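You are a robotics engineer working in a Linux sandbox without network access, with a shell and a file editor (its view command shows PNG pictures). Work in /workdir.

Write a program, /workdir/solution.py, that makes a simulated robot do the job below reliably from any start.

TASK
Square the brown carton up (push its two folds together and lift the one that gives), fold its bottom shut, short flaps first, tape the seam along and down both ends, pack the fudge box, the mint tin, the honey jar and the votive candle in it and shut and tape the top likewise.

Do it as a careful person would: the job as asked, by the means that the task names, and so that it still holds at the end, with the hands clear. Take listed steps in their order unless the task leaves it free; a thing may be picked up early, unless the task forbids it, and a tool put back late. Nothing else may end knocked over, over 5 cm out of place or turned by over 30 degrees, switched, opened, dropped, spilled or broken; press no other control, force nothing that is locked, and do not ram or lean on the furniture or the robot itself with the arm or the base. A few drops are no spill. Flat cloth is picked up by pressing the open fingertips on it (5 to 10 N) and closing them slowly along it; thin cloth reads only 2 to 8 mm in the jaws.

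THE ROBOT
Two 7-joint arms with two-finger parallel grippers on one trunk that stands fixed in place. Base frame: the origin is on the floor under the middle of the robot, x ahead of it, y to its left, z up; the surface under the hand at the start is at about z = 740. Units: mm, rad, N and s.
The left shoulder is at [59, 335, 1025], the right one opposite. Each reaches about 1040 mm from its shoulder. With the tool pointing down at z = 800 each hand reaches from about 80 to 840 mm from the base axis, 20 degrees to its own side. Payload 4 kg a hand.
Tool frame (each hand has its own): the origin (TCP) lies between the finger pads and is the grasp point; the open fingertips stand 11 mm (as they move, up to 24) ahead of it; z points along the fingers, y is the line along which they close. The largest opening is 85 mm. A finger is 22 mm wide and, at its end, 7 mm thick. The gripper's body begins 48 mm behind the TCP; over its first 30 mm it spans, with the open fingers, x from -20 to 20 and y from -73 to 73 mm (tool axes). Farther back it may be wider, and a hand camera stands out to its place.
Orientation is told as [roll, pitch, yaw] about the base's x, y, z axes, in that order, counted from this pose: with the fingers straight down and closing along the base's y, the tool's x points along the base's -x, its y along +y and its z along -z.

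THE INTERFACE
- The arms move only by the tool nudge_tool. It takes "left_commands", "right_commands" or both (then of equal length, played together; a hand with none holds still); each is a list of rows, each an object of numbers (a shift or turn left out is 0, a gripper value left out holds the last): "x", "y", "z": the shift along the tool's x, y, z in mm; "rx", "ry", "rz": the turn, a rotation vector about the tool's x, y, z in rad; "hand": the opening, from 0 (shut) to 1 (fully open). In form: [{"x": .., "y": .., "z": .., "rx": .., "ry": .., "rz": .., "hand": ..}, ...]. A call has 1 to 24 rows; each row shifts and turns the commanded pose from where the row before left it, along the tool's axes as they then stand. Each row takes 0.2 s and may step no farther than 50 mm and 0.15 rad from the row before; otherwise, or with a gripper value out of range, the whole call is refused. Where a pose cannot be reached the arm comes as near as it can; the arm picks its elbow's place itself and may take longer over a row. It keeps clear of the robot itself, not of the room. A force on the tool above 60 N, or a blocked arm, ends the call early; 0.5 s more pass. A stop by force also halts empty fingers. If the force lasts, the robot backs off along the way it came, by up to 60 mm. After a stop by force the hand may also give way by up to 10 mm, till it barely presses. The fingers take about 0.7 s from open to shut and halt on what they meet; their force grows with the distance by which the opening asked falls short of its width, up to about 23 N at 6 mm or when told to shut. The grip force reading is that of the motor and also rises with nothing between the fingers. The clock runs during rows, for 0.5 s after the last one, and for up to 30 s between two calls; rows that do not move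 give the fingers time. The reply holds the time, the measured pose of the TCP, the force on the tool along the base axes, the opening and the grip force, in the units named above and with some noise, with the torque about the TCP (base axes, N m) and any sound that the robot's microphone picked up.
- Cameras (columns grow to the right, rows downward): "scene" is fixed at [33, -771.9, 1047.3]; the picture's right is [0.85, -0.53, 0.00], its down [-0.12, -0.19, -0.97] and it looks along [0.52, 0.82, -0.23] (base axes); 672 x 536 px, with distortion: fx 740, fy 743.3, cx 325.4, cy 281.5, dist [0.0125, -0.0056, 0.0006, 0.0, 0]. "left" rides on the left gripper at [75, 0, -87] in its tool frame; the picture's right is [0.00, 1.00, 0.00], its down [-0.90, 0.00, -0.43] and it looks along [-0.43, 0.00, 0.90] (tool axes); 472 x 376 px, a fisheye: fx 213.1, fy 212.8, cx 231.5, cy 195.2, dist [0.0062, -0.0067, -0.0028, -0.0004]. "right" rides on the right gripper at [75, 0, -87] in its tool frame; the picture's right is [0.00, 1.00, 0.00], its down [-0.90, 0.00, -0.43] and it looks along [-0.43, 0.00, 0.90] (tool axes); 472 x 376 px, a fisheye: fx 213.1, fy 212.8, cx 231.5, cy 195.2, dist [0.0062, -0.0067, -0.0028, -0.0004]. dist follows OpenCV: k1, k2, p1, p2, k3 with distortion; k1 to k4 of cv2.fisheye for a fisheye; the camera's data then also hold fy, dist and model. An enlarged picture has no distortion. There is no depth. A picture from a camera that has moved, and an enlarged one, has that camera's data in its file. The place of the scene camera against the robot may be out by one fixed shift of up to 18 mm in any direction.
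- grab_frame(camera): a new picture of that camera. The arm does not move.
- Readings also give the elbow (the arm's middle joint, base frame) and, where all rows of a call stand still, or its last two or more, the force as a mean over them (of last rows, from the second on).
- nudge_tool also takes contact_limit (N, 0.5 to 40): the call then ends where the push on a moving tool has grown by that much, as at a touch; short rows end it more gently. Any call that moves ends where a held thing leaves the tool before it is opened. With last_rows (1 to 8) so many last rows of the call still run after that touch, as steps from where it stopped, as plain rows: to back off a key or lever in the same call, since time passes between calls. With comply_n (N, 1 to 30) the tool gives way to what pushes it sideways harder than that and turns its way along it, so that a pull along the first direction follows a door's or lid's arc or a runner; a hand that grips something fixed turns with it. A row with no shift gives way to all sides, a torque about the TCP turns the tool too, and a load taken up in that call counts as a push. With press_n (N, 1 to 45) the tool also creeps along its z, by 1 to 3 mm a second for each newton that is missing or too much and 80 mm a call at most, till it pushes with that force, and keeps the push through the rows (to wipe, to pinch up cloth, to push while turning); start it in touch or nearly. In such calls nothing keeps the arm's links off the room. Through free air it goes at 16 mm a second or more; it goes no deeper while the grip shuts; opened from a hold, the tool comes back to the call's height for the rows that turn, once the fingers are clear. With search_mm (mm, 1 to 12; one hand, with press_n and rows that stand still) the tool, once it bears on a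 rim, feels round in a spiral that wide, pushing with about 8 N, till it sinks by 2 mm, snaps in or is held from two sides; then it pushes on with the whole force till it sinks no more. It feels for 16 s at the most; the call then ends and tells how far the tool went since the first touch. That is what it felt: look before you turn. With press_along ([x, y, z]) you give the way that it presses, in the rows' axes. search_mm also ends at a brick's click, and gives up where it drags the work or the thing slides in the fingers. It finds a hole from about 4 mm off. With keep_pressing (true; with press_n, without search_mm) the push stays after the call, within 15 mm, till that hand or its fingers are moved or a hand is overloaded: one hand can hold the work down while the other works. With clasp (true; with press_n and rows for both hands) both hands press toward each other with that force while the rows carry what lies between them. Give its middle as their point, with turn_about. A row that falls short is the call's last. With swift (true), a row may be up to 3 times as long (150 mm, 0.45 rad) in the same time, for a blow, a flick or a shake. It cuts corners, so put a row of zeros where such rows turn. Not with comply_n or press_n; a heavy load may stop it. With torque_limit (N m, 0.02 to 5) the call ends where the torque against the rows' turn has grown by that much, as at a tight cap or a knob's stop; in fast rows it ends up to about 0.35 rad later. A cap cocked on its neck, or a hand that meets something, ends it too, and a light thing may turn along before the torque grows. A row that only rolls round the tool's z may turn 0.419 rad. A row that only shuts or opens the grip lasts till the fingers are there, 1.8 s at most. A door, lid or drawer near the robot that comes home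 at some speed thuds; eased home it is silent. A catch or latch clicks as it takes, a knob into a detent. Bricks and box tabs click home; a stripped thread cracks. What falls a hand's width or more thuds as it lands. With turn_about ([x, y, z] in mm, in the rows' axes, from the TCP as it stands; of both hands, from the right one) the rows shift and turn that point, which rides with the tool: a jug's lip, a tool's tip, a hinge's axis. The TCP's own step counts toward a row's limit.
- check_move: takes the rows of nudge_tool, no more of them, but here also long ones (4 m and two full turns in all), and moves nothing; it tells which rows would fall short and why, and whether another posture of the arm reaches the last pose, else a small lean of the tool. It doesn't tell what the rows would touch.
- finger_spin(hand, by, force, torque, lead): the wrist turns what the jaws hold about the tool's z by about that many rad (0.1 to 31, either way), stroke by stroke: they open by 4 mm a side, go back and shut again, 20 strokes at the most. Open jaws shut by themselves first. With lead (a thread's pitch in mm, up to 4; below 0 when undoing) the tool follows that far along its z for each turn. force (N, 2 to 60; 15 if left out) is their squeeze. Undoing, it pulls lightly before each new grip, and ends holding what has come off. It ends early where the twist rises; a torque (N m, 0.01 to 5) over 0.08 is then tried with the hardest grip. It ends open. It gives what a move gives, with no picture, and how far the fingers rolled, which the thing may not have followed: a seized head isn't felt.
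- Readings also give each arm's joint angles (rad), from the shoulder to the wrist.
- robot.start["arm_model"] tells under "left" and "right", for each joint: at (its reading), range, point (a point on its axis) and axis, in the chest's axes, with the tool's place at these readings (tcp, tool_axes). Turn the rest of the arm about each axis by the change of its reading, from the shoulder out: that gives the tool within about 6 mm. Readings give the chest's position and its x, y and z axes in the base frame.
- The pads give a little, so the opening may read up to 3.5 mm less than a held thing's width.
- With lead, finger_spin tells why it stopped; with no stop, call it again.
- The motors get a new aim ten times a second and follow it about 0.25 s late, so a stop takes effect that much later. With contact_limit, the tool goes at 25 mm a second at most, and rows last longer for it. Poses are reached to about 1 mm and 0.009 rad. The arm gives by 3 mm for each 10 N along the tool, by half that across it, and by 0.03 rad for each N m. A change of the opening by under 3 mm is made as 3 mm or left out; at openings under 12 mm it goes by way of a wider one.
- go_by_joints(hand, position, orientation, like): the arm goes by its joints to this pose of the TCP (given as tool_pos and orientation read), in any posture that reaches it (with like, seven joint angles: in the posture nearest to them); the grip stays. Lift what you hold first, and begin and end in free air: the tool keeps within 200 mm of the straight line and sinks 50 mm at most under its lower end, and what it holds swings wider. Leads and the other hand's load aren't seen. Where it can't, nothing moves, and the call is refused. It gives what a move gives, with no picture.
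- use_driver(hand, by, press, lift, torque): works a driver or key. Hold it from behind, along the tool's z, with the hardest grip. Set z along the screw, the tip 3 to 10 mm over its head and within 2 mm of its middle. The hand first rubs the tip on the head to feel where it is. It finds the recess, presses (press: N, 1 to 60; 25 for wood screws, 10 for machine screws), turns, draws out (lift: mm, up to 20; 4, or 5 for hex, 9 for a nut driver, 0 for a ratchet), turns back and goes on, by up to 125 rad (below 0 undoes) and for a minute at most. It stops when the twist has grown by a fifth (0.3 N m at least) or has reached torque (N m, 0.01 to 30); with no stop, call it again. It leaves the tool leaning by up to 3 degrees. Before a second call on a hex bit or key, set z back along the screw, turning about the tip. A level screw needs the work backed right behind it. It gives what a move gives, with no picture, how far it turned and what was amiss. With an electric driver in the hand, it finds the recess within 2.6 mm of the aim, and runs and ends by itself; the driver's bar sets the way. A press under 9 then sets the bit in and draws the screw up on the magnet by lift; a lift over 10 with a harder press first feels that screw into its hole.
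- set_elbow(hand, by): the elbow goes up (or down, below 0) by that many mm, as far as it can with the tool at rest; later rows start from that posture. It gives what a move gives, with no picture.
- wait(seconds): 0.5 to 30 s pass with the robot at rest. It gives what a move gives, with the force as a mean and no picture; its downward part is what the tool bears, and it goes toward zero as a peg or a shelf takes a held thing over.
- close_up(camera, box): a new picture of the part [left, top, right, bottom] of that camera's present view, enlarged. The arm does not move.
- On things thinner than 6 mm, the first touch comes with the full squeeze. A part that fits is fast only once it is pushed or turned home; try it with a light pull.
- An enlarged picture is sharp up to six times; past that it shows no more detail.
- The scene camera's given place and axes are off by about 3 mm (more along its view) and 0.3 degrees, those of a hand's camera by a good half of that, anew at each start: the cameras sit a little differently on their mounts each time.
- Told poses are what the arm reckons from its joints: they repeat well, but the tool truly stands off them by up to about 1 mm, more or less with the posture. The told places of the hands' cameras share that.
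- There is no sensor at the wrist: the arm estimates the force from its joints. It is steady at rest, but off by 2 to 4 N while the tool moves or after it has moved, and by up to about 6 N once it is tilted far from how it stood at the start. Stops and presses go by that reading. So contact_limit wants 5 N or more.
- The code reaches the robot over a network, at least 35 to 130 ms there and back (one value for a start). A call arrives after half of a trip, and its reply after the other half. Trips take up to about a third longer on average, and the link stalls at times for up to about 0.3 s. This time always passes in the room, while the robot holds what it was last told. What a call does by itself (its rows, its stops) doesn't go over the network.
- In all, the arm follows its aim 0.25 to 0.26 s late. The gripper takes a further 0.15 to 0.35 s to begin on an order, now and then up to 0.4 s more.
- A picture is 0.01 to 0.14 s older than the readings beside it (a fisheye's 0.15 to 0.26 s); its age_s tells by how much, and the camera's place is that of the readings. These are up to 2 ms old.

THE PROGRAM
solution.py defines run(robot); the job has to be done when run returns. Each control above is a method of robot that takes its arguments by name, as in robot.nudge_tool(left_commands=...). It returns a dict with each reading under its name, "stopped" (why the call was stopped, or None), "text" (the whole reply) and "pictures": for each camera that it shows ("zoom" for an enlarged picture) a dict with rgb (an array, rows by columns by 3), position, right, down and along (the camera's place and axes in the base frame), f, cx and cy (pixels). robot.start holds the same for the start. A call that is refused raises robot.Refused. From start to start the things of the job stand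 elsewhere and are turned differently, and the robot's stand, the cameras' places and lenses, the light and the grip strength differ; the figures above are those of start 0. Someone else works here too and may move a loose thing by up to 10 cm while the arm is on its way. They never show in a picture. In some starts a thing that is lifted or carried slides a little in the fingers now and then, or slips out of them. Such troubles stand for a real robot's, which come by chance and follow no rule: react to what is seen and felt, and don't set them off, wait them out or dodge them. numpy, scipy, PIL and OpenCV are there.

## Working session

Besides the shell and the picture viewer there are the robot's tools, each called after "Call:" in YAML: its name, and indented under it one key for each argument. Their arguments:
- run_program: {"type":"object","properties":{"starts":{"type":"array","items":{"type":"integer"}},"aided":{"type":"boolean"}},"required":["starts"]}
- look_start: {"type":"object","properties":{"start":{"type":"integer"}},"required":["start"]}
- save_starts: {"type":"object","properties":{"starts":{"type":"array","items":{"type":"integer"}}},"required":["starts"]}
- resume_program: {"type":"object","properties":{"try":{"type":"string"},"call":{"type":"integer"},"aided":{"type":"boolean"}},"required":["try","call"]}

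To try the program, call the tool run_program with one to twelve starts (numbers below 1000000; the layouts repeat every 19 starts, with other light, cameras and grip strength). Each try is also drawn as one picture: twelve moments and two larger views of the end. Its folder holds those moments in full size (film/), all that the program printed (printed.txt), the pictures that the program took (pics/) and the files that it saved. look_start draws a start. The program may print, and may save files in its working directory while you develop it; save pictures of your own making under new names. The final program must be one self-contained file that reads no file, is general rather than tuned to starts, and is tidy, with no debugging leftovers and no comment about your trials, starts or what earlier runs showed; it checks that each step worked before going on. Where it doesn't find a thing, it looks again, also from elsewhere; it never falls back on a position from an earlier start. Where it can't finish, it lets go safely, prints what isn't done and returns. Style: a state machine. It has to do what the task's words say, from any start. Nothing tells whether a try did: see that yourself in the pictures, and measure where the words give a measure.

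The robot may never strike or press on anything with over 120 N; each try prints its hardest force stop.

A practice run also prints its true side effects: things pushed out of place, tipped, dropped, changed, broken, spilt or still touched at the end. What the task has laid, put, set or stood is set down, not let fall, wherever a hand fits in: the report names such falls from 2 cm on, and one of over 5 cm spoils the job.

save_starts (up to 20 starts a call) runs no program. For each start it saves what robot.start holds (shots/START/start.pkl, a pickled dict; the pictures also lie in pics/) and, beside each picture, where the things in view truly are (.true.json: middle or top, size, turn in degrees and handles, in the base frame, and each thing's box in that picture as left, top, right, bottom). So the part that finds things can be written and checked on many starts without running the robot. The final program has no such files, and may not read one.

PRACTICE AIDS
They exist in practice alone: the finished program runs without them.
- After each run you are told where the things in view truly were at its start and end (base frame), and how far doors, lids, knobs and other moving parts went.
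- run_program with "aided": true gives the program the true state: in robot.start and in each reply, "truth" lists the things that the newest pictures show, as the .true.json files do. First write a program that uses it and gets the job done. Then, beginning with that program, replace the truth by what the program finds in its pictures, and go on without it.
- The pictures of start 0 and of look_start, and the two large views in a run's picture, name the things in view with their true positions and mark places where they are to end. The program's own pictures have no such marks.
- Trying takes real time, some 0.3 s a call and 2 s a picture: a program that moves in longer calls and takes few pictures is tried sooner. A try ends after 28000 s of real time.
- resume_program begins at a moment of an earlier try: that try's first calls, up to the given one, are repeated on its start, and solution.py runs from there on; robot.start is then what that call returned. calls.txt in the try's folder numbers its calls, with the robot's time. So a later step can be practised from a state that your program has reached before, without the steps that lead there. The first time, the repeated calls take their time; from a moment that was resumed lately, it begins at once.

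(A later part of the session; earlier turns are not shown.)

```bash
cd /workdir && sed -n 1,470p src/d_job.py
```

```text
# ---------------------------------------------------------------- the job

STEPS = ("square the carton up", "fold the bottom shut", "tape the bottom", "turn the carton over",
         *("pack the " + good.name for good in GOODS), "fold the top shut", "tape the top")
SAFE_LEVEL = TABLE + 330.0
CARRY_LIFT = 200.0
LEAST_ROOM = 6.0
DRAG = 80.0
MOST_SETBACKS = 8
GUN = "tape gun"


class Job:
    """The state machine: each state is a method that returns the name of the next one.

    After a setback the hands let go, and the job goes on with the state named in resume.
    """

    def __init__(self, robot):
        self.robot, self.hands = robot, Hands(robot)
        self.end = "bottom"
        self.done, self.resume = [], None
        self.carton = Place(450, -150)
        self.station = self.leaflet = self.lifted_from = None
        self.gun = self.gun_home = self.gun_hang = None
        self.gun_rest, self.gun_hold = "flat", MIDDLE_HOLD
        self.goods, self.missed = {}, []
        self.side = 1

    def run(self):
        state, setbacks = "survey", Counter()
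        while state:
            self.resume = state
            try:
                state = getattr(self, state)()
            except (Setback, self.robot.Refused) as setback:
                print(f"{state} ({self.end}): {setback}")
                setbacks[state, len(self.done)] += 1
                going_on = self.let_go() and setbacks[state, len(self.done)] <= MOST_SETBACKS
                state = self.resume if going_on else None
        missing = [step for step in STEPS if step not in self.done]
        print("Not done: " + ", ".join(missing) if missing else "The carton is packed and taped.")

    def tick(self, step):
        if step not in self.done:
            self.done.append(step)

    def let_go(self):
        """Lay down what the hands hold and take them clear of everything; False if that fails."""
        hands = self.hands
        try:
            hands.wait(0.5)
            first, second = HANDS[::-1] if hands.load["right"] == GUN else HANDS
            with suppress(Setback):
                self.rise(first)
            self.rise(second)
            self.rise(first)
            for hand, load in hands.load.items():
                if load == GUN:
                    self.return_gun()
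                elif load:
                    self.put_back(hand)
        except (Setback, self.robot.Refused) as setback:
            print(f"letting go: {setback}")
            return False
        return True

    def rise(self, hand):
        """Take a hand off the carton's side, or off what its fingers are round, and up."""
        hands = self.hands
        position, axes = hands.aim[hand] = hands.pose(hand)
        outside = self.carton.local(position)[:2]
        outside -= np.clip(outside, (-HALF_WIDTH, -HALF_LENGTH), (HALF_WIDTH, HALF_LENGTH))
        if hands.load[hand] == GUN:
            position = position + 25 * self.carton.t * np.sign(outside[1]) * (position[2] < SAFE_LEVEL - 100)
        elif hands.opening(hand) < 8 and norm(outside) > 1 and position[2] < TOP[self.end] + FLAP:
            position = position + 20 * unit(outside[0] * self.carton.n + outside[1] * self.carton.t)
        height = lack(position[2], TOP[self.end] + FLAP + (190 if hands.load[hand] == GUN else 70))
        try:
            hands.go(**{hand: [(position, axes), (position + Z * height, axes)]}, step=30)
        except OutOfReach:
            hands.go(**{hand: [hands.eased(hand, (position + Z * height, plumb(axes)))]}, step=30)

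    # ------------------------------------------------------------ looking

    def surroundings(self, without=None):
        """The convex parts of what stands about the carton."""
        parts = [(block(2000, 2000, 0, TABLE - 30), "table")]
        parts += leaflet_shape(*self.leaflet.values) if self.leaflet else []
        if GUN not in (without, self.hands.load["right"]):
            parts += gun_shape(self.gun_rest)(*self.gun.values)
        for good in GOODS:
            if good.name in self.goods and good != without:
                parts += good_shape(good)(*self.goods[good.name].values)
        return parts

    def all_but(self, thing):
        """The obstacles about a thing: the standing carton and all else."""
        return Obstacles(self.surroundings(thing) + open_shape(self.end)(*self.carton.values))

    def parked(self, hand):
        y = float(np.clip(self.carton.y + SIDE[hand] * 360, -620, 620))
        return vec(380, y, SAFE_LEVEL), frame(-Z, X), FULL_OPENING

    def aside(self, hand):
        """Where a hand is well away from the carton."""
        return vec(330, SIDE[hand] * 560, SAFE_LEVEL + 30), frame(-Z, X), FULL_OPENING

    def untwist(self, hand):
        """Bring an arm back to its usual posture, off to the side; a wrist turns over best when nearly straight."""
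        hands, outward, aside = self.hands, heading(SIDE[hand] * 20), self.aside(hand)[:2]
        fingers = unit(outward - 0.6 * Z)
        stretched = hands.arms[hand].shoulder + 400 * outward + 260 * Z + WRIST_BACK * fingers, frame(fingers, Z)
        for pose in (aside, stretched, aside):
            hands.go(**{hand: [pose]})
            hands.elbow_to(hand)
            with suppress(self.robot.Refused):
                hands.go_by_joints(hand, *pose)
            if pose is aside and not hands.astray(hand):
                return

    def look_down(self, point, distance):
        """A picture from over the point, with the left hand parked."""
        hands = self.hands
        poses = {"left": [self.parked("left")], "right": [hands.eased("right", above(point, distance))]}
        hands.go(**poses)
        for hand in filter(hands.astray, HANDS):
            self.untwist(hand)
            hands.go(**poses)
        views = hands.look("right")
        hands.true_up()
        return views

    def overviews(self):
        """Pairs of pictures of the whole table, from one place after another."""
        hands = self.hands
        middle = vec(np.clip(self.carton.x, 380, 520), np.clip(self.carton.y, -330, -60), TABLE)
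        for x, y in ((20, 0), (-70, -60), (80, 60), (-120, -330), (100, -300)):
            hands.both([[hands.eased(hand, above(middle + vec(x, y + offset, 0), 470))
                         for hand, offset in zip(HANDS, (380, -40))]])
            yield hands.look(*HANDS)

    def locate(self, form):
        """Find the carton in that form from above; gives the fit's further values."""
        for distance, shift in ((210, 0 * X), (300, -40 * X), (330, 50 * X - 60 * Y)):
            before = self.carton
            top = before.at(0, 0, form.level) + shift + (form.half_sizes[0] - HALF_WIDTH) * X
            result = find_carton(self.look_down(top, distance), form, before, 170)
            if result:
                self.carton = carton_place(result)
                if norm(self.carton.foot - before.foot) < 60:
                    return result.values[3:]
        raise Setback(f"the carton is not seen {form.name}")

    def see_carton(self, hand, form):
        """Find the carton with one hand alone, which may be loaded; gives the picture."""
        pose = above(self.carton.at(0, 0, form.level), 210)[:2]
        self.hands.go(**{hand: [self.hands.eased(hand, pose)]}, step=40)
        views = self.hands.look(hand)
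        result = find_carton(views, form, self.carton, 170)
        if not result:
            raise Setback(f"the carton is not seen {form.name}")
        self.carton = carton_place(result)
        return views[0]

    def at_station(self):
        return self.carton.close_to(self.station, 40, 12)

    def locate_at_station(self, form):
        """Find the standing carton, and carry it back if it has been pushed off its station."""
        self.locate(form)
        if not self.at_station():
            self.carry(form, TABLE + 90, 42)
            self.locate(form)

    def glance(self, form):
        """With both hands at the carton, see that it is still where they expect it."""
        result = settle(self.hands.look(*HANDS), form.shape, self.carton, form.extra, least=0.4)
        if not result or not self.carton.close_to(Place(*result.values[:3]), 16, 5):
            raise Setback("the carton is not where the hands expect it")
        self.hands.true_up()

    def survey(self):
        """Find everything from above and choose where the carton is to stand."""
        hands = self.hands
        views = []
        if not hands.table:
            views = [hands.view(hand, self.robot.start["pictures"][hand]) for hand in HANDS]
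            flat = find_carton(views, FLAT, self.carton, 350)
            self.carton = carton_place(flat) if flat else self.carton
        for fresh in self.overviews():
            views += fresh
            flat = find_carton(fresh[1:], FLAT, self.carton, 350)
            self.carton = carton_place(flat) if flat else self.carton
            self.gun = find_gun(fresh, self.carton, 600)[0] or self.gun
            self.leaflet = find_leaflet(views, Place(700, self.carton.y), 300)
            for good in GOODS:
                place = find_good(fresh, good, Place(470, self.carton.y + 250), 380)
                self.goods.update({good.name: place} if place else {})
            if flat and self.gun and len(self.goods) == len(GOODS):
                self.side = slot_side(fresh[1:], self.carton)
                self.station = self.choose_station(views)
                return "square_up"
        raise Setback("the carton, the tape gun or one of the goods is not found")

    def reassess(self):
        """See from several places how far the carton has been erected, and go on from there."""
        forms = {"survey": FLAT, "stand_up": TUBE, "fold_short": open_form("bottom")}
        centre = self.carton.at(0, 0, TABLE)
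        views = self.look_down(centre + 30 * X + 70 * Y, 480)
        for shift in (-70 * Y, 70 * X):
            views = views[-1:] + self.look_down(centre + shift, 480)
            fits = {}
            for state, form in forms.items():
                rough = find_carton(views, form, self.carton, 200)
                fits[state] = rough and settle(views, form.shape, carton_place(rough), form.extra)
            if any(fits.values()):
                state = max(filter(fits.get, fits), key=lambda name: fits[name].support)
                self.carton = carton_place(fits[state])
                return state
        raise Setback("the carton is neither flat nor squared up")

    def choose_station(self, views):
        """The place with the most room for the carton and the hands, well within reach."""
        grid = level_grid((450, -200), 300, 330, TABLE, 5)
        bare = np.max([view.sample("table", grid) * view.sample("seen", grid) for view in views], axis=0)
        inside = np.all(np.abs(self.carton.local(grid)[..., :2]) < (HALF_TUBE + 8, FLAT_HALF_LENGTH + 8), axis=-1)
        taken = grid[cv2.blur(np.maximum(bare, inside).astype(np.float32), (3, 3)) < 0.4]
        goods = np.array([place.foot for place in self.goods.values()])
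        gun = self.gun.world([GUN_ROLL, MIDDLE_HOLD.point, GUN_ROLLER])
        leaflet = self.leaflet.world(slab((0,), range(-210, 211, 30), (0,))) if self.leaflet else None

        def cost(place):
            def gap(points, half_n=HALF_WIDTH):
                return np.linalg.norm(lack((half_n, HALF_LENGTH), np.abs(place.local(points)[:, :2])), axis=1)
            total = ((place.x - 440) / 10) ** 2 + ((place.y + 200) / 12) ** 2
            total += 5 * (gap(taken, HALF_TUBE) < 6).sum()
            total += (lack(gap(goods), 90) ** 2).sum() / 4 + (lack(gap(gun), (115, 110, 60)) ** 2).sum() / 4
            return total + (0 if leaflet is None else lack(gap(leaflet).min(), 105) ** 2 / 6)
        return min((Place(x, y) for x in range(370, 521, 10) for y in range(-330, -99, 10)), key=cost)

    # ------------------------------------------------------------ erecting

    def fold_fingers(self, stance, lifted, backed, lift_lean=4.0, back_lean=0.0):
        """Both hands' waypoints with the fingers' inner edges at two points (along, height).

        The stance is how far beyond the folds' middle the fingers are, and how far they pitch.
        """
        carton, (offset, pitch), pair = self.carton, stance, []
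        along = carton.t * self.side
        for (v, z), lean, outward in ((lifted, lift_lean, along), (backed, back_lean, -along)):
            axes = turn(carton.n * self.side, -lean) @ turn(carton.t, pitch) @ frame(-Z, outward)
            edge = carton.at(offset, 0, TABLE + z + 5 * sin(abs(pitch))) + along * v
            pair.append(tip_at(edge + axes[:, 0] * 11, axes))
        return pair[::self.side]

    def beside_folds(self, stance, height):
        return self.fold_fingers(stance, (FLAT_HALF_LENGTH + 7, height), (-FLAT_HALF_LENGTH - 7, height))

    def bending_fingers(self, stance, bend):
        """The fingers at the folds of the carton as it opens."""
        short = bend.opened - bend.rolled
        lifted = vec(bend.hinge, BOARD) + 220 * vec(cos(bend.rolled), sin(bend.rolled))
        backed = vec(bend.hinge, BOARD) + 150 * vec(-cos(short), sin(short))
        across = unit(backed - lifted) * bend.squeeze
        lifted += across + BOARD * vec(max(sin(bend.rolled), sin(min(short, 90))), -1)
        lifted[1] = max(lifted[1], 1.5 + 11 * sin(bend.lift_lean))
        slope = max(bend.back_lean, short - 90)
        backed -= across + BOARD * vec(sin(short), cos(short)) + bend.overlap * vec(sin(slope), cos(slope))
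        return self.fold_fingers(stance, lifted, backed, bend.lift_lean, bend.back_lean)

    def choose_stance(self):
        """The stance at the flat carton's folds with room for both hands, within their reach."""
        things = Obstacles(self.surroundings())

        def cost(stance):
            pairs = [self.beside_folds(stance, 10)]
            pairs += [self.bending_fingers(stance, Bend(*row)) for row in OPENING[2::3] + EASING[-2:]]
            room = min(things.room(*pose) for pose in pairs[0])
            return lack(room, 6) + self.hands.strain(pairs) + abs(stance[0]) / 20 + abs(stance[1]) / 3
        return min(product(range(-40, 41, 10), range(-12, 13, 4)), key=cost)

    def square_up(self):
        """Push the folds together, lift the one that gives and bend the carton past square."""
        hands, fold, self.resume = self.hands, FLAT_HALF_LENGTH, "survey"
        for _ in range(4):
            stance = self.choose_stance()
            hands.both([self.beside_folds(stance, 90)])
            result = settle(hands.look(*HANDS), flat_shape, self.carton, least=0.4)
            if not result:
                raise Setback("the flat carton is not where it was")
            before, self.carton = self.carton, carton_place(result)
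            if self.carton.close_to(before, 12, 4):
                break
        hands.both([self.beside_folds(stance, z) for z in (70, 18)], step=25)
        self.glance(FLAT)
        self.resume = "reassess"
        hands.both([self.fold_fingers(stance, (fold + gap, z), (-fold - gap, 1)) for gap, z in
                    ((7, 1.5), (-4, 1.5), (-8, 16.5), (-14, 16.5))], step=5)
        self.check_squeeze()
        for rows, step in ((LIFTING, 8), (OPENING, 13)):
            hands.both([self.bending_fingers(stance, Bend(*row)) for row in rows], step=step)
        hands.wait(3)
        hands.both([self.bending_fingers(stance, Bend(*row)) for row in EASING], step=18)
        lifter, backer = HANDS[::self.side]
        along = self.carton.t * self.side
        hands.go(**{lifter: [hands.shifted(lifter, along * v + Z * z) for v, z in ((10, 0), (25, 30), (50, 240))],
                    backer: [hands.shifted(backer, -along * v + Z * z) for v, z in ((10, 0), (20, 30), (40, 130))]})
        self.carton = Place(*self.carton.at(0, 7 * self.side, 0)[:2], self.carton.yaw)
        return "stand_up"

    def check_squeeze(self):
        pushes = [SIDE[hand] * self.hands.force(hand) @ self.carton.t for hand in HANDS]
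        if min(pushes) < 1 or sum(pushes) < 7:
            raise Setback("the hands do not feel the carton between them")

    def squeeze(self, pair_at):
        """Close the clasp on the carton's end walls and check that it bears."""
        self.hands.true_up()
        self.hands.both([pair_at(4), pair_at(-6)], step=9)
        self.check_squeeze()

    def carry(self, form, height, slant):
        """Lift the carton between both hands, clasped at that height, and set it down at its station."""
        hands, start, over = self.hands, self.carton, form.level + 100 - height

        def pitched(pitch, gap, share=0.0, lift=0.0):
            place = start.towards(self.station, share)
            return clasp(place.at(0, 0, height + lift), place.t, gap, turn(place.t, pitch) @ place.n, slant)

        def cost(pitch):
            pairs = [pitched(pitch, gap, share) for gap in (25, -6) for share in (0, 1)]
            return hands.strain(pairs) + hands.strain([pitched(pitch, 45, 0, over)]) / 2 + abs(pitch) / 4
        pair_at = partial(pitched, min(range(-30, 31, 5), key=cost))
        hands.both([pair_at(45, 0, over), pair_at(25)])
        self.glance(form)
        self.squeeze(pair_at)
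        hands.both([pair_at(-6, share, 65) for share in (0, 0.5, 1)] + [pair_at(-6, 1, 10)], step=20, spin=3.5)
        hands.both([pair_at(-6, 1, -2), pair_at(8, 1, -1)], step=6)
        self.carton = self.station
        hands.both([pair_at(25, 1), pair_at(45, 1, over)])

    def stand_up(self):
        """Stand the squared carton at its station with its bottom flaps up."""
        hands, self.resume = self.hands, "reassess"
        height, _ = self.locate(TUBE)
        if height < 2 * HALF_WIDTH - 15:
            raise Setback("the carton has not stayed square")
        self.tick("square the carton up")
        if not self.carton.close_to(self.station, 25, 5):
            self.carry(TUBE, TUBE.level - 28, 55)
            self.locate(TUBE)
        start = self.carton

        def pair_at(gap, angle=0.0, lift=0.0):
            place = start.towards(self.station, angle / 90)
            rotation = turn(place.t, angle)
            centre = place.at(0, 0, TABLE + HALF_WIDTH * cos(angle) + HALF_TUBE * sin(angle) + lift)
            return clasp(centre + rotation @ (38 * Z - 32 * place.n), place.t, gap,
                         rotation @ (place.n * cos(50) + Z * sin(50)), 12)
        hands.reach(pair_at(50, 0, 120))
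        hands.both([pair_at(30)])
        self.glance(TUBE)
        self.squeeze(pair_at)
        hands.both([pair_at(-6, angle, 22) for angle in np.linspace(0, 90, 13)], step=25)
        hands.both([pair_at(-6, 90, -1), pair_at(5, 90)], step=8)
        self.carton = self.station
        hands.both([pair_at(35, 90), pair_at(60, 90, 130)], step=30)
        return "fold_short"

    def turn_over(self):
        """Turn the carton over between both hands, so that its open top is up."""
        self.locate(roof_form("bottom", 90.0))
        hands, start = self.hands, self.carton

        def pair_at(gap, z, angle=0.0, slant=22.0):
            place, pair = start.towards(self.station, angle / 180), []
            for position, axes, opening in clasp(place.at(0, 0, TABLE + z), place.t, gap, place.n, slant):
                pair.append((position, frame(axes[:, 2], turn(place.t, angle) @ place.n), opening))
            return pair
        hands.reach(pair_at(70, 220))
        hands.both([pair_at(30, 92)])
        self.glance(roof_form("bottom", 90.0))
        self.squeeze(lambda gap: pair_at(gap, 92))
        hands.both([pair_at(-6, 140), pair_at(-6, 185, 0, 0)], step=15, spin=4.6)
        hands.both([pair_at(-6, 185, angle, 0) for angle in (45, 90, 135, 180)])
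        hands.both([pair_at(-6, 130, 180), pair_at(-6, 100, 180)], step=15, spin=4.6)
        hands.both([pair_at(-6, 86, 180)], step=5)
        self.carton, self.end, self.resume = self.station, "top", "check_open"
        hands.both([pair_at(8, 88, 180), pair_at(35, 95, 180)], step=12)
        hands.both([pair_at(70, 260, 180)])
        return "check_open"

    def check_open(self):
        self.locate(open_form("top"))
        self.tick("turn the carton over")
        return "pack"

    # ------------------------------------------------------------ folding

    def flap_finger(self, hinge, inward, axes, angle, radius, clear):
        """The waypoint with a shut finger's edge on the outside of a flap that stands at the angle."""
        point = (hinge + radius * (Z * cos(angle) + inward * sin(angle))
                 + (BOARD + clear) * (Z * sin(angle) - inward * cos(angle)))
        return tip_at(point + axes[:, 0] * 10 * np.clip((80 - angle) / 12, -1, 1), axes)

    def fold_short(self):
        """Bend both short flaps far inwards, so that they spring back no higher than level."""
        hands = self.hands
        self.locate_at_station(open_form(self.end))
        carton = self.carton

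        def finger(side, angle, clear):
            hinge = carton.at(0, side * (HALF_LENGTH - BOARD), TOP[self.end] - 2 * BOARD)
            down = -Z - side * carton.t * 0.2 * min(1, angle / 60)
            return self.flap_finger(hinge, -side * carton.t, frame(down, side * carton.t), angle, 52, clear)

        def pair_at(angle, clear=0.0, lift=0.0):
            return [raised(finger(side, angle, clear), lift) for side in (1, -1)]
        hands.both([pair_at(0, 40, 70)])
        self.glance(open_form(self.end))
        hands.both([pair_at(0, 10)])
        hands.both([pair_at(angle) for angle in np.linspace(0, 156, 14)], step=14)
        hands.wait(8)
        push = max(norm(hands.force(hand)) for hand in HANDS)
        hands.both([pair_at(angle) for angle in (140, 120, 105, 90, 70)] + [pair_at(70, 0, 130)])
        if push > 24:
            raise Setback("a short flap has met something")
        return "fold_long"

    def fold_long(self):
        """Fold both long flaps down over the short ones; they spring back to a roof."""
        hands = self.hands
        self.locate_at_station(roof_form(self.end, 0.0))
        carton = self.carton

        def finger(side, angle, clear):
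            hinge = carton.at(side * (HALF_WIDTH - BOARD), side * 16, TOP[self.end] - BOARD)
            down = turn(carton.t, side * 10 * min(1, angle / 45)) @ turn(carton.n, -side * 30) @ -Z
            return self.flap_finger(hinge, -side * carton.n, frame(down, side * carton.n), angle, 56, clear)

        def pair_at(angle, clear=0.0, lift=0.0):
            return [raised(finger(side, angle, clear), lift + BOARD * sin(angle)) for side in (1, -1)]
        hands.both([pair_at(0, 25, 70)])
        self.glance(roof_form(self.end, 0.0))
        hands.both([pair_at(0, 10)])
        if not hands.both([pair_at(angle) for angle in np.linspace(0, 97, 10)], step=12, touch=30):
            self.resume = "fold_short"
            raise Setback("a long flap has met a short one")
        hands.wait(4)
        hands.both([pair_at(angle) for angle in (80, 65, 50, 35)] + [pair_at(35, 20, 90)])
        if min(self.locate(roof_form(self.end, 50.0))) < 35:
            raise Setback("a long flap has not stayed folded")
        self.tick(f"fold the {self.end} shut")
        return "spot_gun"

    # ------------------------------------------------------------ taping

    def gun_grasp(self, swing=0.0, lift=0.0):
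        """The pose that holds the gun's handle, lifted about the roller by the angle of swing."""
        gun, point = self.gun, self.gun_hold.point
        n, t, z = rested(point, self.gun_rest)
        grip = gun.at(n, t, max(z + 7, TABLE + 30) + lift)
        return grip + (150 - point[0]) * (gun.n * (1 - cos(swing)) + Z * sin(swing)), frame(-Z, -gun.n)

    def gun_carried(self):
        return self.hands.eased("right", (vec(480, self.carton.y - 350, TABLE + 430), frame(-Z, X)))

    def swing_gun_clear(self):
        """Take the hanging gun away from the carton, and only then turn it."""
```

```bash
cd /workdir && sed -n 471,925p src/d_job.py
```

```text
        position, axes = self.gun_carried()
        self.hands.go(right=[(position, self.hands.aim["right"][1]), (position, axes)], spin=7)

    def over_gun(self, lift):
        return self.hands.eased("right", (*self.gun_grasp(0, lift), 55))

    def spot_gun(self):
        """Bring the right hand over the gun till that is seen lying flat where it is expected."""
        hands, self.resume = self.hands, "seek_gun"
        self.gun_rest, self.gun_hold = "flat", MIDDLE_HOLD
        for lift in (160, 230, 160, 195):
            hands.go([self.parked("left")], [self.over_gun(300), self.over_gun(lift)])
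            place, rest = find_gun(hands.look("right"), self.gun, 220)
            if rest == "flat":
                before, self.gun = self.gun, place
                if place.close_to(before, 20, 8):
                    return "tape"
            elif rest:
                break
        raise Setback("the tape gun does not lie where it did")

    def seek_gun(self):
        """Look for the gun all over the table, and from nearer at how it rests."""
        for views in self.overviews():
            rough, _ = find_gun(views, self.carton, 650)
            for shift in (110 * Y, -110 * Y, -90 * X) if rough else ():
                place, rest = find_gun(self.look_down(rough.at(0, 0, TABLE) + shift, 380), rough, 150)
                if place:
                    self.gun, self.gun_rest = place, rest
                    return {"flat": "spot_gun", "flipped": "flip_gun"}.get(rest, "topple_gun")
        raise Setback("the tape gun is not found")

    def topple_gun(self):
        """Take the gun that stands on its edge by its roll, bring it into the open and lay it on its plate."""
        hands, self.resume = self.hands, "spot_gun"
        n, _, hub = rested(GUN_ROLL, self.gun_rest)
        side = np.sign(GUN_RESTS[self.gun_rest][0])
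        start = Place(*self.gun.at(n, 0, 0)[:2], self.gun.yaw)
        spot = Place(450, self.carton.y - 355, 230 - 90 * side)

        def pose(place, angle=0.0, back=0.0):
            rotation = turn(place.n, -side * angle)
            reach = rotation @ (Z * (hub - TABLE + 36 + back) - side * 24 * place.t)
            return place.at(0, side * 24, TABLE + angle / 5) + reach, rotation @ frame(-Z, -side * place.n)
        hands.go(right=[hands.eased("right", (*pose(start, 0, 230), FULL_OPENING)), pose(start, 0, 60)])
        self.feel_down("right", pose(start), "beside the tape roll")
        hands.grip("right", 0)
        hands.go(right=[pose(place, 0, 20) for place in (start, Place(spot.x, spot.y, start.yaw), spot)], step=20)
        hands.elbow_to("right")
        hands.go(right=[pose(spot, angle) for angle in range(0, 49, 8)], step=10)
        hands.grip("right", FULL_OPENING)
        hands.go(right=[pose(spot, 48, 55)], step=8)
        hands.go(right=[hands.eased("right", pose(spot, 0, 230))])
        self.gun = Place(*spot.at(-n, side * 75, 0)[:2], spot.yaw)
        return "spot_gun"

    def handle_grasp(self, facing):
        """The waypoint at the resting gun's handle, leaning if it must; facing is 1 for the camera over the roll."""
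        things, arm = self.all_but(GUN), self.hands.arms["right"]
        poses = [(self.gun_grasp()[0], turn(self.gun.t, lean) @ frame(-Z, facing * self.gun.n), 55)
                 for lean in (0, -15, 15, -30, 30)]
        return min(poses, key=lambda pose: arm.strain([pose]) + lack(things.room(*pose), 10))

    def high_over(self, pose, lift):
        return self.hands.eased("right", (pose[0] + Z * lift, plumb(pose[1])))

    def flip_gun(self):
        """Let the gun that lies upside down hang by its handle's end, and lay it on its other face."""
        hands, self.gun_hold, self.resume = self.hands, END_HOLD, "spot_gun"
        pose = self.handle_grasp(1)
        hands.go(right=[self.high_over(pose, 300), raised(pose, 70)])
        self.feel_down("right", pose, "beside the gun's handle")
        self.shut_on_gun()
        hands.go(right=[self.high_over(pose, 380)], step=20)
        self.swing_gun_clear()
        self.return_gun()
        return "spot_gun"

    def feel_down(self, hand, waypoint, where):
        self.hands.true_up()
        if not self.hands.go(**{hand: [waypoint]}, touch=10):
            raise Setback(f"the fingers met something {where}")

    def shut_on_gun(self):
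        hands = self.hands
        hands.grip("right", 0)
        if not 15 < hands.opening("right") < 28:
            hands.grip("right", 55)
            raise Setback("the fingers did not shut on the gun's handle")
        hands.load["right"], self.gun_home = GUN, self.gun_home or self.gun

    def take_gun(self):
        hands, pose = self.hands, self.handle_grasp(-1)
        hands.go(right=[hands.eased("right", raised(pose, 160))])
        for lift in (50, 0):
            self.feel_down("right", raised(pose, lift), "beside the gun's handle")
            place = place_by_handle(hands.look("right"), self.gun)
            if not place or not self.gun.close_to(place, 11, 4):
                raise Setback("the tape gun has been moved")
        self.shut_on_gun()
        hands.go(right=[self.high_over(pose, 150)], step=15)
        hands.go(right=[self.high_over(pose, 360)])

    def tip_gun(self):
        """With the left hand, tip the gun in the right one till its handle rests on the palm."""
        hands, grip = self.hands, vec(470, -340, TABLE + 450)

        def finger(droop, clear=0.0):
            ahead, up = Y * cos(droop) - Z * sin(droop), Y * sin(droop) + Z * cos(droop)
            return tip_at(grip + 127 * ahead + (17 + clear) * up - 15 * X, frame(-Y - Z, X))
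        hands.go(right=[(grip, frame(-Z, -Y))], spin=7)
        hands.go([raised(hands.aim["left"], 190), finger(0, 60), finger(0, 10)])
        hands.go([finger(droop) for droop in np.linspace(0, GUN_HANG[3], 6)], step=12)
        hands.go([finger(GUN_HANG[3], 120)])
        self.swing_gun_clear()

    def carry_gun(self):
        try:
            self.hands.go(right=[self.gun_carried()], spin=7)
        except OutOfReach:
            self.hands.go_by_joints("right", *self.gun_carried())

    def return_gun(self):
        """Stand the hanging gun on its roller where it came from, and lay its handle down.

        One that was taken upside down is first swung past plumb.
        """
        hands, droop = self.hands, self.gun_hold.droop
        self.carry_gun()
        if self.gun_rest == "flipped":
            position, axes = self.gun_carried()
            hands.go(right=[hands.eased("right", (position, turn(Y, -70) @ axes))], spin=7)
            hands.wait(2)
            self.carry_gun()
        self.gun, self.gun_rest = self.gun_home, "flat"
        high = hands.eased("right", self.gun_grasp(droop, 420 - 5 * droop))
        hands.go(right=[high, self.gun_grasp(droop, 28)], spin=7)
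        hands.go(right=[self.gun_grasp(swing) for swing in np.arange(droop - 2, -1, -10)], step=15)
        hands.load["right"] = self.gun_home = None
        hands.grip("right", 55)
        hands.go(right=[self.gun_grasp(0, 80), self.over_gun(300)])

    def roller_at(self, along, height, pitch):
        """The right hand's waypoint with the gun's roller there, from the middle of the seam."""
        carton, hang = self.carton, gun_axes(self.gun_hang[3])
        axes = turn(carton.n, pitch) @ np.column_stack([-Z, -carton.t, -carton.n]) @ hang.T
        return carton.at(0, along, TOP[self.end] + height) - axes @ (self.gun_hang[:3] + hang @ GUN_ROLLER), axes

    def measure_gun(self):
        """See with the left camera how the gun hangs in the right hand."""
        hands, carton = self.hands, self.carton
        self.gun_hang = vec(*GUN_HANG)
        pose = self.roller_at(-250, TABLE + 130 - TOP[self.end], 0)
        middle = carton.at(0, -200, TABLE + 250)
        for rise in (40, 28):
            back = carton.t * cos(rise) + Z * sin(rise)
            hands.go([(middle + back * 200 - carton.n * CAMERA_OUT, frame(-back, carton.n), FULL_OPENING)],
                     [raised(pose, 60), pose], spin=7)
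            result = fit(hands.look("left"), held_gun_shape(*hands.pose("right")), GUN_HANG, (15, 1, 15, 8),
                         WIDE_REACHES)
            if result.support > 0.4 and np.all(np.abs(result.values - GUN_HANG) < (25, 5, 25, 12)):
                self.gun_hang = result.values
                hands.true_up()
                return
        raise Setback("the gun is not seen in the hand")

    def holding_flaps(self, along, height, opening):
        """The left hand's waypoint with a finger on either side of the seam."""
        carton = self.carton
        return tip_at(carton.at(0, along, TOP[self.end] + height),
                      frame(-Z * cos(20) - carton.t * sin(20), -carton.t), opening)

    def bracing(self, height):
        """The left hand's waypoint on the far flap, out of the way of the gun."""
        carton, things, poses = self.carton, Obstacles(self.surroundings()), []
        for azimuth in (35, 30, 25):
            axes = frame(-(carton.t * cos(azimuth) + carton.n * sin(azimuth)) * cos(33) - Z * sin(33), Z)
            poses.append(tip_at(carton.at(58, 75, TOP[self.end] - 13) + axes[:, 0] * 10, axes))
        best = min(poses, key=lambda pose: lack(things.room(*pose), 10)
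                   + self.hands.arms["left"].strain([pose]))
        return raised(best, height + 13)

    def lay_tape(self):
        """Roll the tape up the right end, along the seam and down the left end, and cut it."""
        hands, carton, edge = self.hands, self.carton, HALF_LENGTH
        deeper = np.zeros(3)

        def roll(rows, **options):
            hands.go(right=[(position + deeper, axes) for position, axes in (self.roller_at(*row) for row in rows)],
                     **options)

        def bear(row, way, force):
            for _ in range(3):
                missing = force + hands.force("right") @ way
                if -7 < missing < 2:
                    break
                deeper[:] += way * np.clip(missing, -1, 4)
                roll([row], step=5)
        hands.go([self.holding_flaps(30, 150, 75), self.holding_flaps(0, 85, 75)],
                 [self.roller_at(-200, 40, 30), self.roller_at(-160, -45, 56)], spin=7)
        hands.true_up()
        hands.go([self.holding_flaps(0, height, opening) for height, opening in (
            (50, 75), (42, 62), (42, 62), (28, 62), (28, 44), (28, 44), (28, 44), (12, 44),
            (12, 26), (12, 26), (12, 26), (-10, 26))], step=8)
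        hands.sounds.clear()
        roll([(-134, -45, 56)], step=20)
        roll([(-118, -45, 56)], step=5)
        bear((-118, -45, 56), carton.t, 7)
        roll([(-118, -4, 56)], step=8)
        if not hands.heard("rip"):
            raise Setback("the tape has not taken on the end wall")
        deeper[:] /= 2
        roll([(-120, 6, 52), (-119, 12, 44), (-110, 12, 34), (-100, 8, 28), (-90, 6, 25)], step=12, spin=5.7)
        deeper[:] = 0
        bear((-90, 6, 25), -Z, 8)
        roll([(-60, 6, 20)], step=12)
        hands.go([self.holding_flaps(0, 25, 40), self.holding_flaps(50, 60, 40), self.bracing(60), self.bracing(10)])
        hands.elbow_to("left", TABLE + 300)
        hands.elbow_to("right")
        hands.go([self.bracing(-13)], step=6)
        for row in ((0, 6, 15), (40, 6, 11)):
            roll([row], step=14)
            bear(row, -Z, 8)
            hands.elbow_to("right")
        for rows in ([(80, 7, 5)], [(105, 9, -10), (113, 10, -25)]):
            roll(rows, step=14, spin=5.7)
            hands.elbow_to("right")
        roll([(edge + 12 * sin(a), 12 * cos(a), pitch) for a, pitch in ((30, -35), (60, -42), (90, -48))],
             step=15, spin=5.7)
        hands.sounds.clear()
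        roll([(116, -8, -50), (112, -14, -50), (110, -28, -50)], step=6)
        bear((110, -28, -50), -carton.t, 5)
        with suppress(OutOfReach):
            roll([(110, -50, -50)], step=6)
        roll([(120, -50, -46), (126, -50, -36), (134, -50, -26)], step=10, spin=4.6)
        roll([(170, -30, -26)], step=15)
        roll([(170, 60, -10), (-100, 120, 10)])
        hands.go([self.bracing(60)])
        self.resume = "check_tape"
        if not hands.heard("snap"):
            raise Setback("the tape was not heard to part")

    def tape(self):
        """Take the gun, tape the seam unless that is done, and lay the gun back where it was."""
        self.resume = "spot_gun"
        self.take_gun()
        if f"tape the {self.end}" not in self.done:
            self.tip_gun()
            self.see_carton("left", roof_form(self.end, 60.0))
            if not self.at_station():
                self.resume = "stand_back"
                raise Setback("the carton has been pushed off its station")
            self.measure_gun()
            self.lay_tape()
        self.return_gun()
        return "check_tape"

    def stand_back(self):
        self.locate_at_station(roof_form(self.end, 60.0))
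        return "spot_gun"

    def check_tape(self):
        """See that the tape lies along the whole seam and down both ends."""
        hands, level = self.hands, TOP[self.end]
        self.locate(roof_form(self.end, 90.0))
        carton = self.carton
        parts = {"seam": (hands.look("right")[0], np.arange(-100, 101, 5), (level,))}
        hands.both([[above(carton.at(0, SIDE[hand] * 270, level), 170) for hand in HANDS]])
        for hand, view in zip(HANDS, hands.look(*HANDS)):
            parts[hand + " end"] = view, (SIDE[hand] * HALF_LENGTH,), level - np.arange(12, 33, 4)
        for name, (view, ts, zs) in parts.items():
            if taped_share(view, carton, ts, zs) < 0.97:
                self.resume = "spot_gun"
                raise Setback(f"the tape does not lie on the {name}")
        self.tick(f"tape the {self.end}")
        if self.gun_home:
            return "spot_gun"
        return "turn_over" if self.end == "bottom" else "finish"

    # ------------------------------------------------------------ packing

    def grip_height(self, good):
        """How high over a good's foot the TCP holds it."""
        return max(good.height - 28, 4) + (4 if good.length else 0) + finger_length(good.width)

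    def leaning(self, good, camera):
        """The hand's axes at a good: it leans to the camera's side or away, as it will in the carton."""
        return frame(-Z * cos(good.lean) + np.sign(good.slot[1]) * camera * sin(good.lean), camera)

    def pick_pose(self, good, yaw):
        return self.goods[good.name].at(0, 0, TABLE + self.grip_height(good)), self.leaning(good, heading(yaw))

    def place_pose(self, good, lift):
        """The pose with the good that high over its slot; higher up it is over the carton's middle."""
        carton, (across, along), share = self.carton, good.slot, np.clip((170 - lift) / 120, 0, 1)
        tilt = good.tilt * share
        height = 1.5 * BOARD + lift + self.grip_height(good) * cos(tilt) + good.width / 2 * sin(abs(tilt))
        return (carton.at(across * share, along, TABLE + height),
                turn(carton.t, -tilt) @ self.leaning(good, -np.sign(along) * carton.t))

    def room_to_pick(self, good, things, yaw):
        pose = self.pick_pose(good, yaw)
        return min(things.room(*raised(pose, z), good.width + 22) for z in (0, 40, 80, 120))

    def choose_grasp(self, good):
        """The hand and the yaw with the most room about the good, within reach and unlike those that missed."""
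        things, place = self.all_but(good), self.goods[good.name]
        inside = [self.place_pose(good, lift) for lift in (50, CARRY_LIFT)]

        def cost(grasp):
            arm, pose = self.hands.arms[grasp[0]], self.pick_pose(good, grasp[1])
            strain = arm.strain([pose, raised(pose, CARRY_LIFT), *inside])
            roll = abs(arm.roll(*pose) - arm.middle_roll)
            misses = sum(abs(wrap(grasp[1] - yaw)) < 50 for yaw in self.missed)
            return (lack(self.room_to_pick(good, things, grasp[1]), 15) + 2 * strain + 5 * misses
                    + roll / 25 + lack(150, roll) / 3 - SIDE[grasp[0]])
        return min(product(HANDS, (place.yaw, place.yaw + 180) if good.length else range(0, 360, 15)), key=cost)

    def make_way(self, hand):
        """Lift both hands over the open carton, and take the other one aside."""
        hands, other = self.hands, HANDS[hand == "left"]
        hands.both([[hands.shifted(h, Z * lack(hands.aim[h][0][2], TABLE + CARRY_LIFT + 20)) for h in HANDS]])
        hands.go(**{other: [self.aside(other)]})

    def approach(self, good):
        """Bring a hand over the good till it is seen where it is expected; gives the hand and its yaw."""
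        hands = self.hands
        for _ in range(4):
            hand, yaw = self.choose_grasp(good)
            pose = (*self.pick_pose(good, yaw), FULL_OPENING)
            room = self.room_to_pick(good, self.all_but(good), yaw)
            self.make_way(hand)
            hands.go(**{hand: [raised(pose, CARRY_LIFT), raised(pose, 100 if room > LEAST_ROOM else CARRY_LIFT)]})
            before = self.goods.pop(good.name)
            place = find_good(hands.look(hand), good, before, 170, self.all_but(good))
            if not place:
                self.missed.append(yaw)
                raise Setback(f"the {good.name} is not where it was")
            self.goods[good.name] = place
            if place.close_to(before, 15, 15 if good.length else 90):
                return hand, yaw + wrap(place.yaw - yaw, 180) if good.length else yaw
        raise Setback(f"the {good.name} is not seen twice in one place")

    def pick(self, good):
        """Take the good from the table; gives the hand that holds it."""
        hands, (hand, yaw) = self.hands, self.approach(good)
        if self.room_to_pick(good, self.all_but(good), yaw) < LEAST_ROOM:
            self.resume = "drag_good"
            raise Setback(f"the {good.name} cannot be grasped where it lies")
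        self.missed.append(yaw)
        place = self.goods[good.name]
        pose = self.lifted_from = self.pick_pose(good, yaw)
        for lift in (45, 0):
            self.feel_down(hand, (*raised(pose, lift), good.width + 22), "at the " + good.name)
            result = settle(hands.look(hand), good_shape(good), place, least=0.4)
            if not result or not place.close_to(Place(*result.values), 10, 8 if good.length else 90):
                raise Setback(f"the {good.name} has been moved")
        hands.grip(hand, 0)
        if abs(hands.opening(hand) - good.width) > 5:
            hands.grip(hand, good.width + 22)
            raise Setback(f"the fingers did not shut on the {good.name}")
        hands.load[hand], self.missed = good.name, []
        hands.go(**{hand: [raised(pose, 40), raised(pose, CARRY_LIFT)]}, step=35)
        return hand

    def drag_good(self):
        """With a fingertip on its top, draw the next good to where there is room to grasp it."""
        hands, good, self.resume, self.missed = self.hands, self.next_good(), "pack", []
        things, top = self.all_but(good), self.goods[good.name].at(0, 0, TABLE + good.height)

        def pose(yaw, distance, lift):
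            away = heading(yaw)
            return tip_at(top + away * distance + Z * lift, frame(-Z * cos(28) - away * sin(28), away))

        def cost(drag):
            arm, yaw = hands.arms[drag[0]], drag[1]
            way = [pose(yaw, distance, lift) for distance, lift in ((0, 200), (0, 100), (0, 5), (DRAG, 5))]
            goal = top + heading(yaw) * DRAG - Z * good.height / 2
            return (5 * lack(min(things.room(*waypoint) for waypoint in way), 10) + 2 * arm.strain(way)
                    + lack(things.distance(goal[None])[0], 100) + 2 * lack(goal[0], NEAR_EDGE + 80)
                    + lack(150, abs(arm.roll(*way[2][:2]) - arm.middle_roll)))
        hand, yaw = min(product(HANDS, range(0, 360, 15)), key=cost)
        self.make_way(hand)
        hands.go(**{hand: [hands.eased(hand, pose(yaw, 0, 200)), pose(yaw, 0, 75)]})
        hands.true_up()
        if hands.go(**{hand: [pose(yaw, 0, -6)]}, touch=6):
            raise Setback(f"the finger has not met the {good.name}")
        lift = hands.aim[hand][0][2] - pose(yaw, 0, 0)[0][2] - 2.5
        hands.go(**{hand: [pose(yaw, 0, lift), pose(yaw, DRAG, lift)]}, step=8)
        hands.go(**{hand: [pose(yaw, DRAG, 100)]})
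        self.goods[good.name] = Place(*(top + heading(yaw) * DRAG)[:2], self.goods[good.name].yaw)
        return "pack"

    def put_back(self, hand):
        """Set a good down where it was taken from."""
        hands, pose = self.hands, self.lifted_from
        hands.go(**{hand: [raised(pose, CARRY_LIFT), raised(pose, 70)]})
        hands.go(**{hand: [pose]}, touch=9)
        hands.load[hand] = None
        hands.grip(hand, hands.opening(hand) + 22)
        hands.go(**{hand: [raised(pose, CARRY_LIFT)]})

    def next_good(self):
        return next((good for good in GOODS if "pack the " + good.name not in self.done), None)

    def seek_good(self):
        """Look for the next good all over the table, and then in the carton."""
        good = self.next_good()
        for views in self.overviews():
            place = find_good(views, good, Place(470, self.carton.y + 150), 500, self.all_but(good))
            if place:
                self.goods[good.name] = place
                return "pack"
        self.locate(open_form("top"))
        if not lies_inside(self.hands.look("right")[0], good, self.carton):
            raise Setback(f"the {good.name} is not found")
        self.tick("pack the " + good.name)
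        return "pack"

    def pack(self):
        """Put the next good into the carton."""
        hands, good = self.hands, self.next_good()
        if not good:
            return "fold_short"
        if good.name not in self.goods:
            return "seek_good"
        if len(self.missed) > 2:
            return "drag_good"
        hand = self.pick(good)
        self.see_carton(hand, open_form("top"))
        way = [self.place_pose(good, lift) for lift in (CARRY_LIFT, 170, 50, 1)]
        hands.go(**{hand: way[:1]})
        hands.true_up()
        if not hands.go(**{hand: way[1:]}, touch=9) and hands.aim[hand][0][2] > way[-1][0][2] + 18:
            raise Setback(f"the {good.name} met something on its way into the carton")
        hands.load[hand] = None
        del self.goods[good.name]
        hands.grip(hand, good.width + 8)
        hands.go(**{hand: way[-2::-1]}, step=30)
        if not lies_inside(self.see_carton(hand, open_form("top")), good, self.carton):
            raise Setback(f"the {good.name} is not seen in the carton")
        self.tick("pack the " + good.name)
        return "pack"

    def finish(self):
        self.hands.both([[self.parked(hand) for hand in HANDS]])
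        return None


def run(robot):
    Job(robot).run()
```

```bash
cd /workdir && grep -E "STATE|SETBACK|HELD|MOVED|LAID" runs/076_start101/log.txt | cut -c1-260; ls runs/076_start101 | head -80; cat runs/076_start101/printed.txt | tail -20
```

```text
STATE survey bottom call 0 carton [ 450. -150.    0.] station None
STATE square_up bottom call 4 carton [ 437.2 -199.5   -0.5] station [ 440. -200.    0.]
STATE stand_up bottom call 19 carton [ 433.9 -189.2   -0.1] station [ 440. -200.    0.]
STATE fold_short bottom call 36 carton [ 440. -200.    0.] station [ 440. -200.    0.]
STATE fold_long bottom call 47 carton [ 440.6 -198.9    0.3] station [ 440. -200.    0.]
STATE spot_gun bottom call 66 carton [ 441.6 -197.3    5. ] station [ 440. -200.    0.]
STATE tape bottom call 69 carton [ 441.6 -197.3    5. ] station [ 440. -200.    0.]
SETBACK Setback('the tape gun slipped out of the right hand')
STATE spot_gun bottom call 90 carton [ 441.6 -197.3    5. ] station [ 440. -200.    0.]
SETBACK Setback('the tape gun does not lie where it did')
STATE seek_gun bottom call 106 carton [ 441.6 -197.3    5. ] station [ 440. -200.    0.]
STATE flip_gun bottom call 113 carton [ 441.6 -197.3    5. ] station [ 440. -200.    0.]
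STATE spot_gun bottom call 130 carton [ 441.6 -197.3    5. ] station [ 440. -200.    0.]
STATE tape bottom call 133 carton [ 441.6 -197.3    5. ] station [ 440. -200.    0.]
SETBACK Setback('the tape gun slipped out of the right hand')
STATE check_tape bottom call 192 carton [ 442.9 -196.6    4.7] station [ 440. -200.    0.]
STATE spot_gun bottom call 205 carton [ 443.9 -198.9    6.1] station [ 440. -200.    0.]
SETBACK Setback('the tape gun does not lie where it did')
STATE seek_gun bottom call 221 carton [ 443.9 -198.9    6.1] station [ 440. -200.    0.]
STATE flip_gun bottom call 244 carton [ 443.9 -198.9    6.1] station [ 440. -200.    0.]
SETBACK OutOfReach('right hand out of reach, approached as far as the arm can: row 2 (row 2: joint 4 at its end (1 is at the shoulder); short by 13.0 mm and 0.017 rad)')
STATE spot_gun bottom call 251 carton [ 443.9 -198.9    6.1] station [ 440. -200.    0.]
SETBACK Setback('the tape gun does not lie where it did')
STATE seek_gun bottom call 259 carton [ 443.9 -198.9    6.1] station [ 440. -200.    0.]
STATE flip_gun bottom call 282 carton [ 443.9 -198.9    6.1] station [ 440. -200.    0.]
SETBACK OutOfReach('right hand out of reach, approached as far as the arm can: row 2 (row 2: joint 4 at its end (1 is at the shoulder); short by 13.0 mm and 0.017 rad)')
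STATE spot_gun bottom call 289 carton [ 443.9 -198.9    6.1] station [ 440. -200.    0.]
SETBACK Setback('the tape gun does not lie where it did')
STATE seek_gun bottom call 297 carton [ 443.9 -198.9    6.1] station [ 440. -200.    0.]
STATE flip_gun bottom call 320 carton [ 443.9 -198.9    6.1] station [ 440. -200.    0.]
SETBACK OutOfReach('right hand out of reach, approached as far as the arm can: row 2 (row 2: joint 4 at its end (1 is at the shoulder); short by 14.0 mm and 0.017 rad)')
STATE spot_gun bottom call 327 carton [ 443.9 -198.9    6.1] station [ 440. -200.    0.]
SETBACK Setback('the tape gun does not lie where it did')
STATE seek_gun bottom call 335 carton [ 443.9 -198.9    6.1] station [ 440. -200.    0.]
STATE flip_gun bottom call 362 carton [ 443.9 -198.9    6.1] station [ 440. -200.    0.]
SETBACK OutOfReach('right hand out of reach, approached as far as the arm can: row 2 (row 2: joint 4 at its end (1 is at the shoulder); short by 13.0 mm and 0.017 rad)')
STATE spot_gun bottom call 369 carton [ 443.9 -198.9    6.1] station [ 440. -200.    0.]
SETBACK Setback('the tape gun does not lie where it did')
STATE seek_gun bottom call 377 carton [ 443.9 -198.9    6.1] station [ 440. -200.    0.]
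STATE flip_gun bottom call 400 carton [ 443.9 -198.9    6.1] station [ 440. -200.    0.]
SETBACK OutOfReach('right hand out of reach, approached as far as the arm can: row 2 (row 2: joint 4 at its end (1 is at the shoulder); short by 13.0 mm and 0.017 rad)')
STATE spot_gun bottom call 407 carton [ 443.9 -198.9    6.1] station [ 440. -200.    0.]
SETBACK Setback('the tape gun does not lie where it did')
STATE seek_gun bottom call 415 carton [ 443.9 -198.9    6.1] station [ 440. -200.    0.]
STATE flip_gun bottom call 438 carton [ 443.9 -198.9    6.1] station [ 440. -200.    0.]
SETBACK OutOfReach('right hand out of reach, approached as far as the arm can: row 2 (row 2: joint 4 at its end (1 is at the shoulder); short by 13.0 mm and 0.017 rad)')
STATE spot_gun bottom call 445 carton [ 443.9 -198.9    6.1] station [ 440. -200.    0.]
SETBACK Setback('the tape gun does not lie where it did')
STATE seek_gun bottom call 453 carton [ 443.9 -198.9    6.1] station [ 440. -200.    0.]
STATE flip_gun bottom call 480 carton [ 443.9 -198.9    6.1] station [ 440. -200.    0.]
SETBACK OutOfReach('right hand out of reach, approached as far as the arm can: row 2 (row 2: joint 4 at its end (1 is at the shoulder); short by 13.0 mm and 0.017 rad)')
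STATE spot_gun bottom call 487 carton [ 443.9 -198.9    6.1] station [ 440. -200.    0.]
SETBACK Setback('the tape gun does not lie where it did')
STATE seek_gun bottom call 495 carton [ 443.9 -198.9    6.1] station [ 440. -200.    0.]
STATE flip_gun bottom call 518 carton [ 443.9 -198.9    6.1] station [ 440. -200.    0.]
SETBACK OutOfReach('right hand out of reach, approached as far as the arm can: row 2 (row 2: joint 4 at its end (1 is at the shoulder); short by 13.0 mm and 0.017 rad)')
STATE spot_gun bottom call 525 carton [ 443.9 -198.9    6.1] station [ 440. -200.    0.]
SETBACK Setback('the tape gun does not lie where it did')
calls.txt
ck_000_survey.pkl
ck_004_square_up.pkl
ck_019_stand_up.pkl
ck_036_fold_short.pkl
ck_047_fold_long.pkl
ck_066_spot_gun.pkl
ck_069_tape.pkl
ck_090_spot_gun.pkl
ck_106_seek_gun.pkl
ck_113_flip_gun.pkl
ck_130_spot_gun.pkl
ck_133_tape.pkl
ck_192_check_tape.pkl
ck_205_spot_gun.pkl
ck_221_seek_gun.pkl
ck_244_flip_gun.pkl
ck_251_spot_gun.pkl
ck_259_seek_gun.pkl
ck_282_flip_gun.pkl
ck_289_spot_gun.pkl
ck_297_seek_gun.pkl
ck_320_flip_gun.pkl
ck_327_spot_gun.pkl
ck_335_seek_gun.pkl
ck_362_flip_gun.pkl
ck_369_spot_gun.pkl
ck_377_seek_gun.pkl
ck_400_flip_gun.pkl
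ck_407_spot_gun.pkl
ck_415_seek_gun.pkl
ck_438_flip_gun.pkl
ck_445_spot_gun.pkl
ck_453_seek_gun.pkl
ck_480_flip_gun.pkl
ck_487_spot_gun.pkl
ck_495_seek_gun.pkl
ck_518_flip_gun.pkl
ck_525_spot_gun.pkl
film
film.png
fit_001_flat_shape.jpg
fit_002_flat_shape.jpg
fit_003_flat_shape.jpg
fit_004_gun_shape.jpg
fit_005_gun_shape.jpg
fit_006_gun_shape.jpg
fit_007_gun_shape.jpg
fit_008_gun_shape.jpg
fit_009_gun_shape.jpg
fit_010_gun_shape.jpg
fit_011_gun_shape.jpg
fit_012_handle_shape.jpg
fit_013_good_shape.jpg
fit_014_good_shape.jpg
fit_015_good_shape.jpg
fit_016_good_shape.jpg
fit_017_flat_shape.jpg
fit_018_flat_shape.jpg
fit_019_flat_shape.jpg
fit_020_flat_shape.jpg
fit_021_tube_shape.jpg
fit_022_tube_shape.jpg
fit_023_tube_shape.jpg
fit_024_open_shape.jpg
fit_025_open_shape.jpg
fit_026_open_shape.jpg
fit_027_roof_shape.jpg
fit_028_roof_shape.jpg
fit_029_roof_shape.jpg
fit_030_roof_shape.jpg
fit_031_gun_shape.jpg
fit_032_gun_shape.jpg
fit_033_gun_shape.jpg
fit_034_gun_shape.jpg
fit_035_gun_shape.jpg
fit_036_gun_shape.jpg
fit_037_gun_shape.jpg
fit_038_gun_shape.jpg
fit_039_handle_shape.jpg
spot_gun (bottom): the tape gun does not lie where it did
tape (bottom): the tape gun slipped out of the right hand
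spot_gun (bottom): the tape gun does not lie where it did
flip_gun (bottom): right hand out of reach, approached as far as the arm can: row 2 (row 2: joint 4 at its end (1 is at the shoulder); short by 13.0 mm and 0.017 rad)
spot_gun (bottom): the tape gun does not lie where it did
flip_gun (bottom): right hand out of reach, approached as far as the arm can: row 2 (row 2: joint 4 at its end (1 is at the shoulder); short by 13.0 mm and 0.017 rad)
spot_gun (bottom): the tape gun does not lie where it did
flip_gun (bottom): right hand out of reach, approached as far as the arm can: row 2 (row 2: joint 4 at its end (1 is at the shoulder); short by 14.0 mm and 0.017 rad)
spot_gun (bottom): the tape gun does not lie where it did
flip_gun (bottom): right hand out of reach, approached as far as the arm can: row 2 (row 2: joint 4 at its end (1 is at the shoulder); short by 13.0 mm and 0.017 rad)
spot_gun (bottom): the tape gun does not lie where it did
flip_gun (bottom): right hand out of reach, approached as far as the arm can: row 2 (row 2: joint 4 at its end (1 is at the shoulder); short by 13.0 mm and 0.017 rad)
spot_gun (bottom): the tape gun does not lie where it did
flip_gun (bottom): right hand out of reach, approached as far as the arm can: row 2 (row 2: joint 4 at its end (1 is at the shoulder); short by 13.0 mm and 0.017 rad)
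spot_gun (bottom): the tape gun does not lie where it did
flip_gun (bottom): right hand out of reach, approached as far as the arm can: row 2 (row 2: joint 4 at its end (1 is at the shoulder); short by 13.0 mm and 0.017 rad)
spot_gun (bottom): the tape gun does not lie where it did
flip_gun (bottom): right hand out of reach, approached as far as the arm can: row 2 (row 2: joint 4 at its end (1 is at the shoulder); short by 13.0 mm and 0.017 rad)
spot_gun (bottom): the tape gun does not lie where it did
Not done: turn the carton over, pack the fudge box, pack the mint tin, pack the honey jar, pack the votive candle, fold the top shut, tape the top
```

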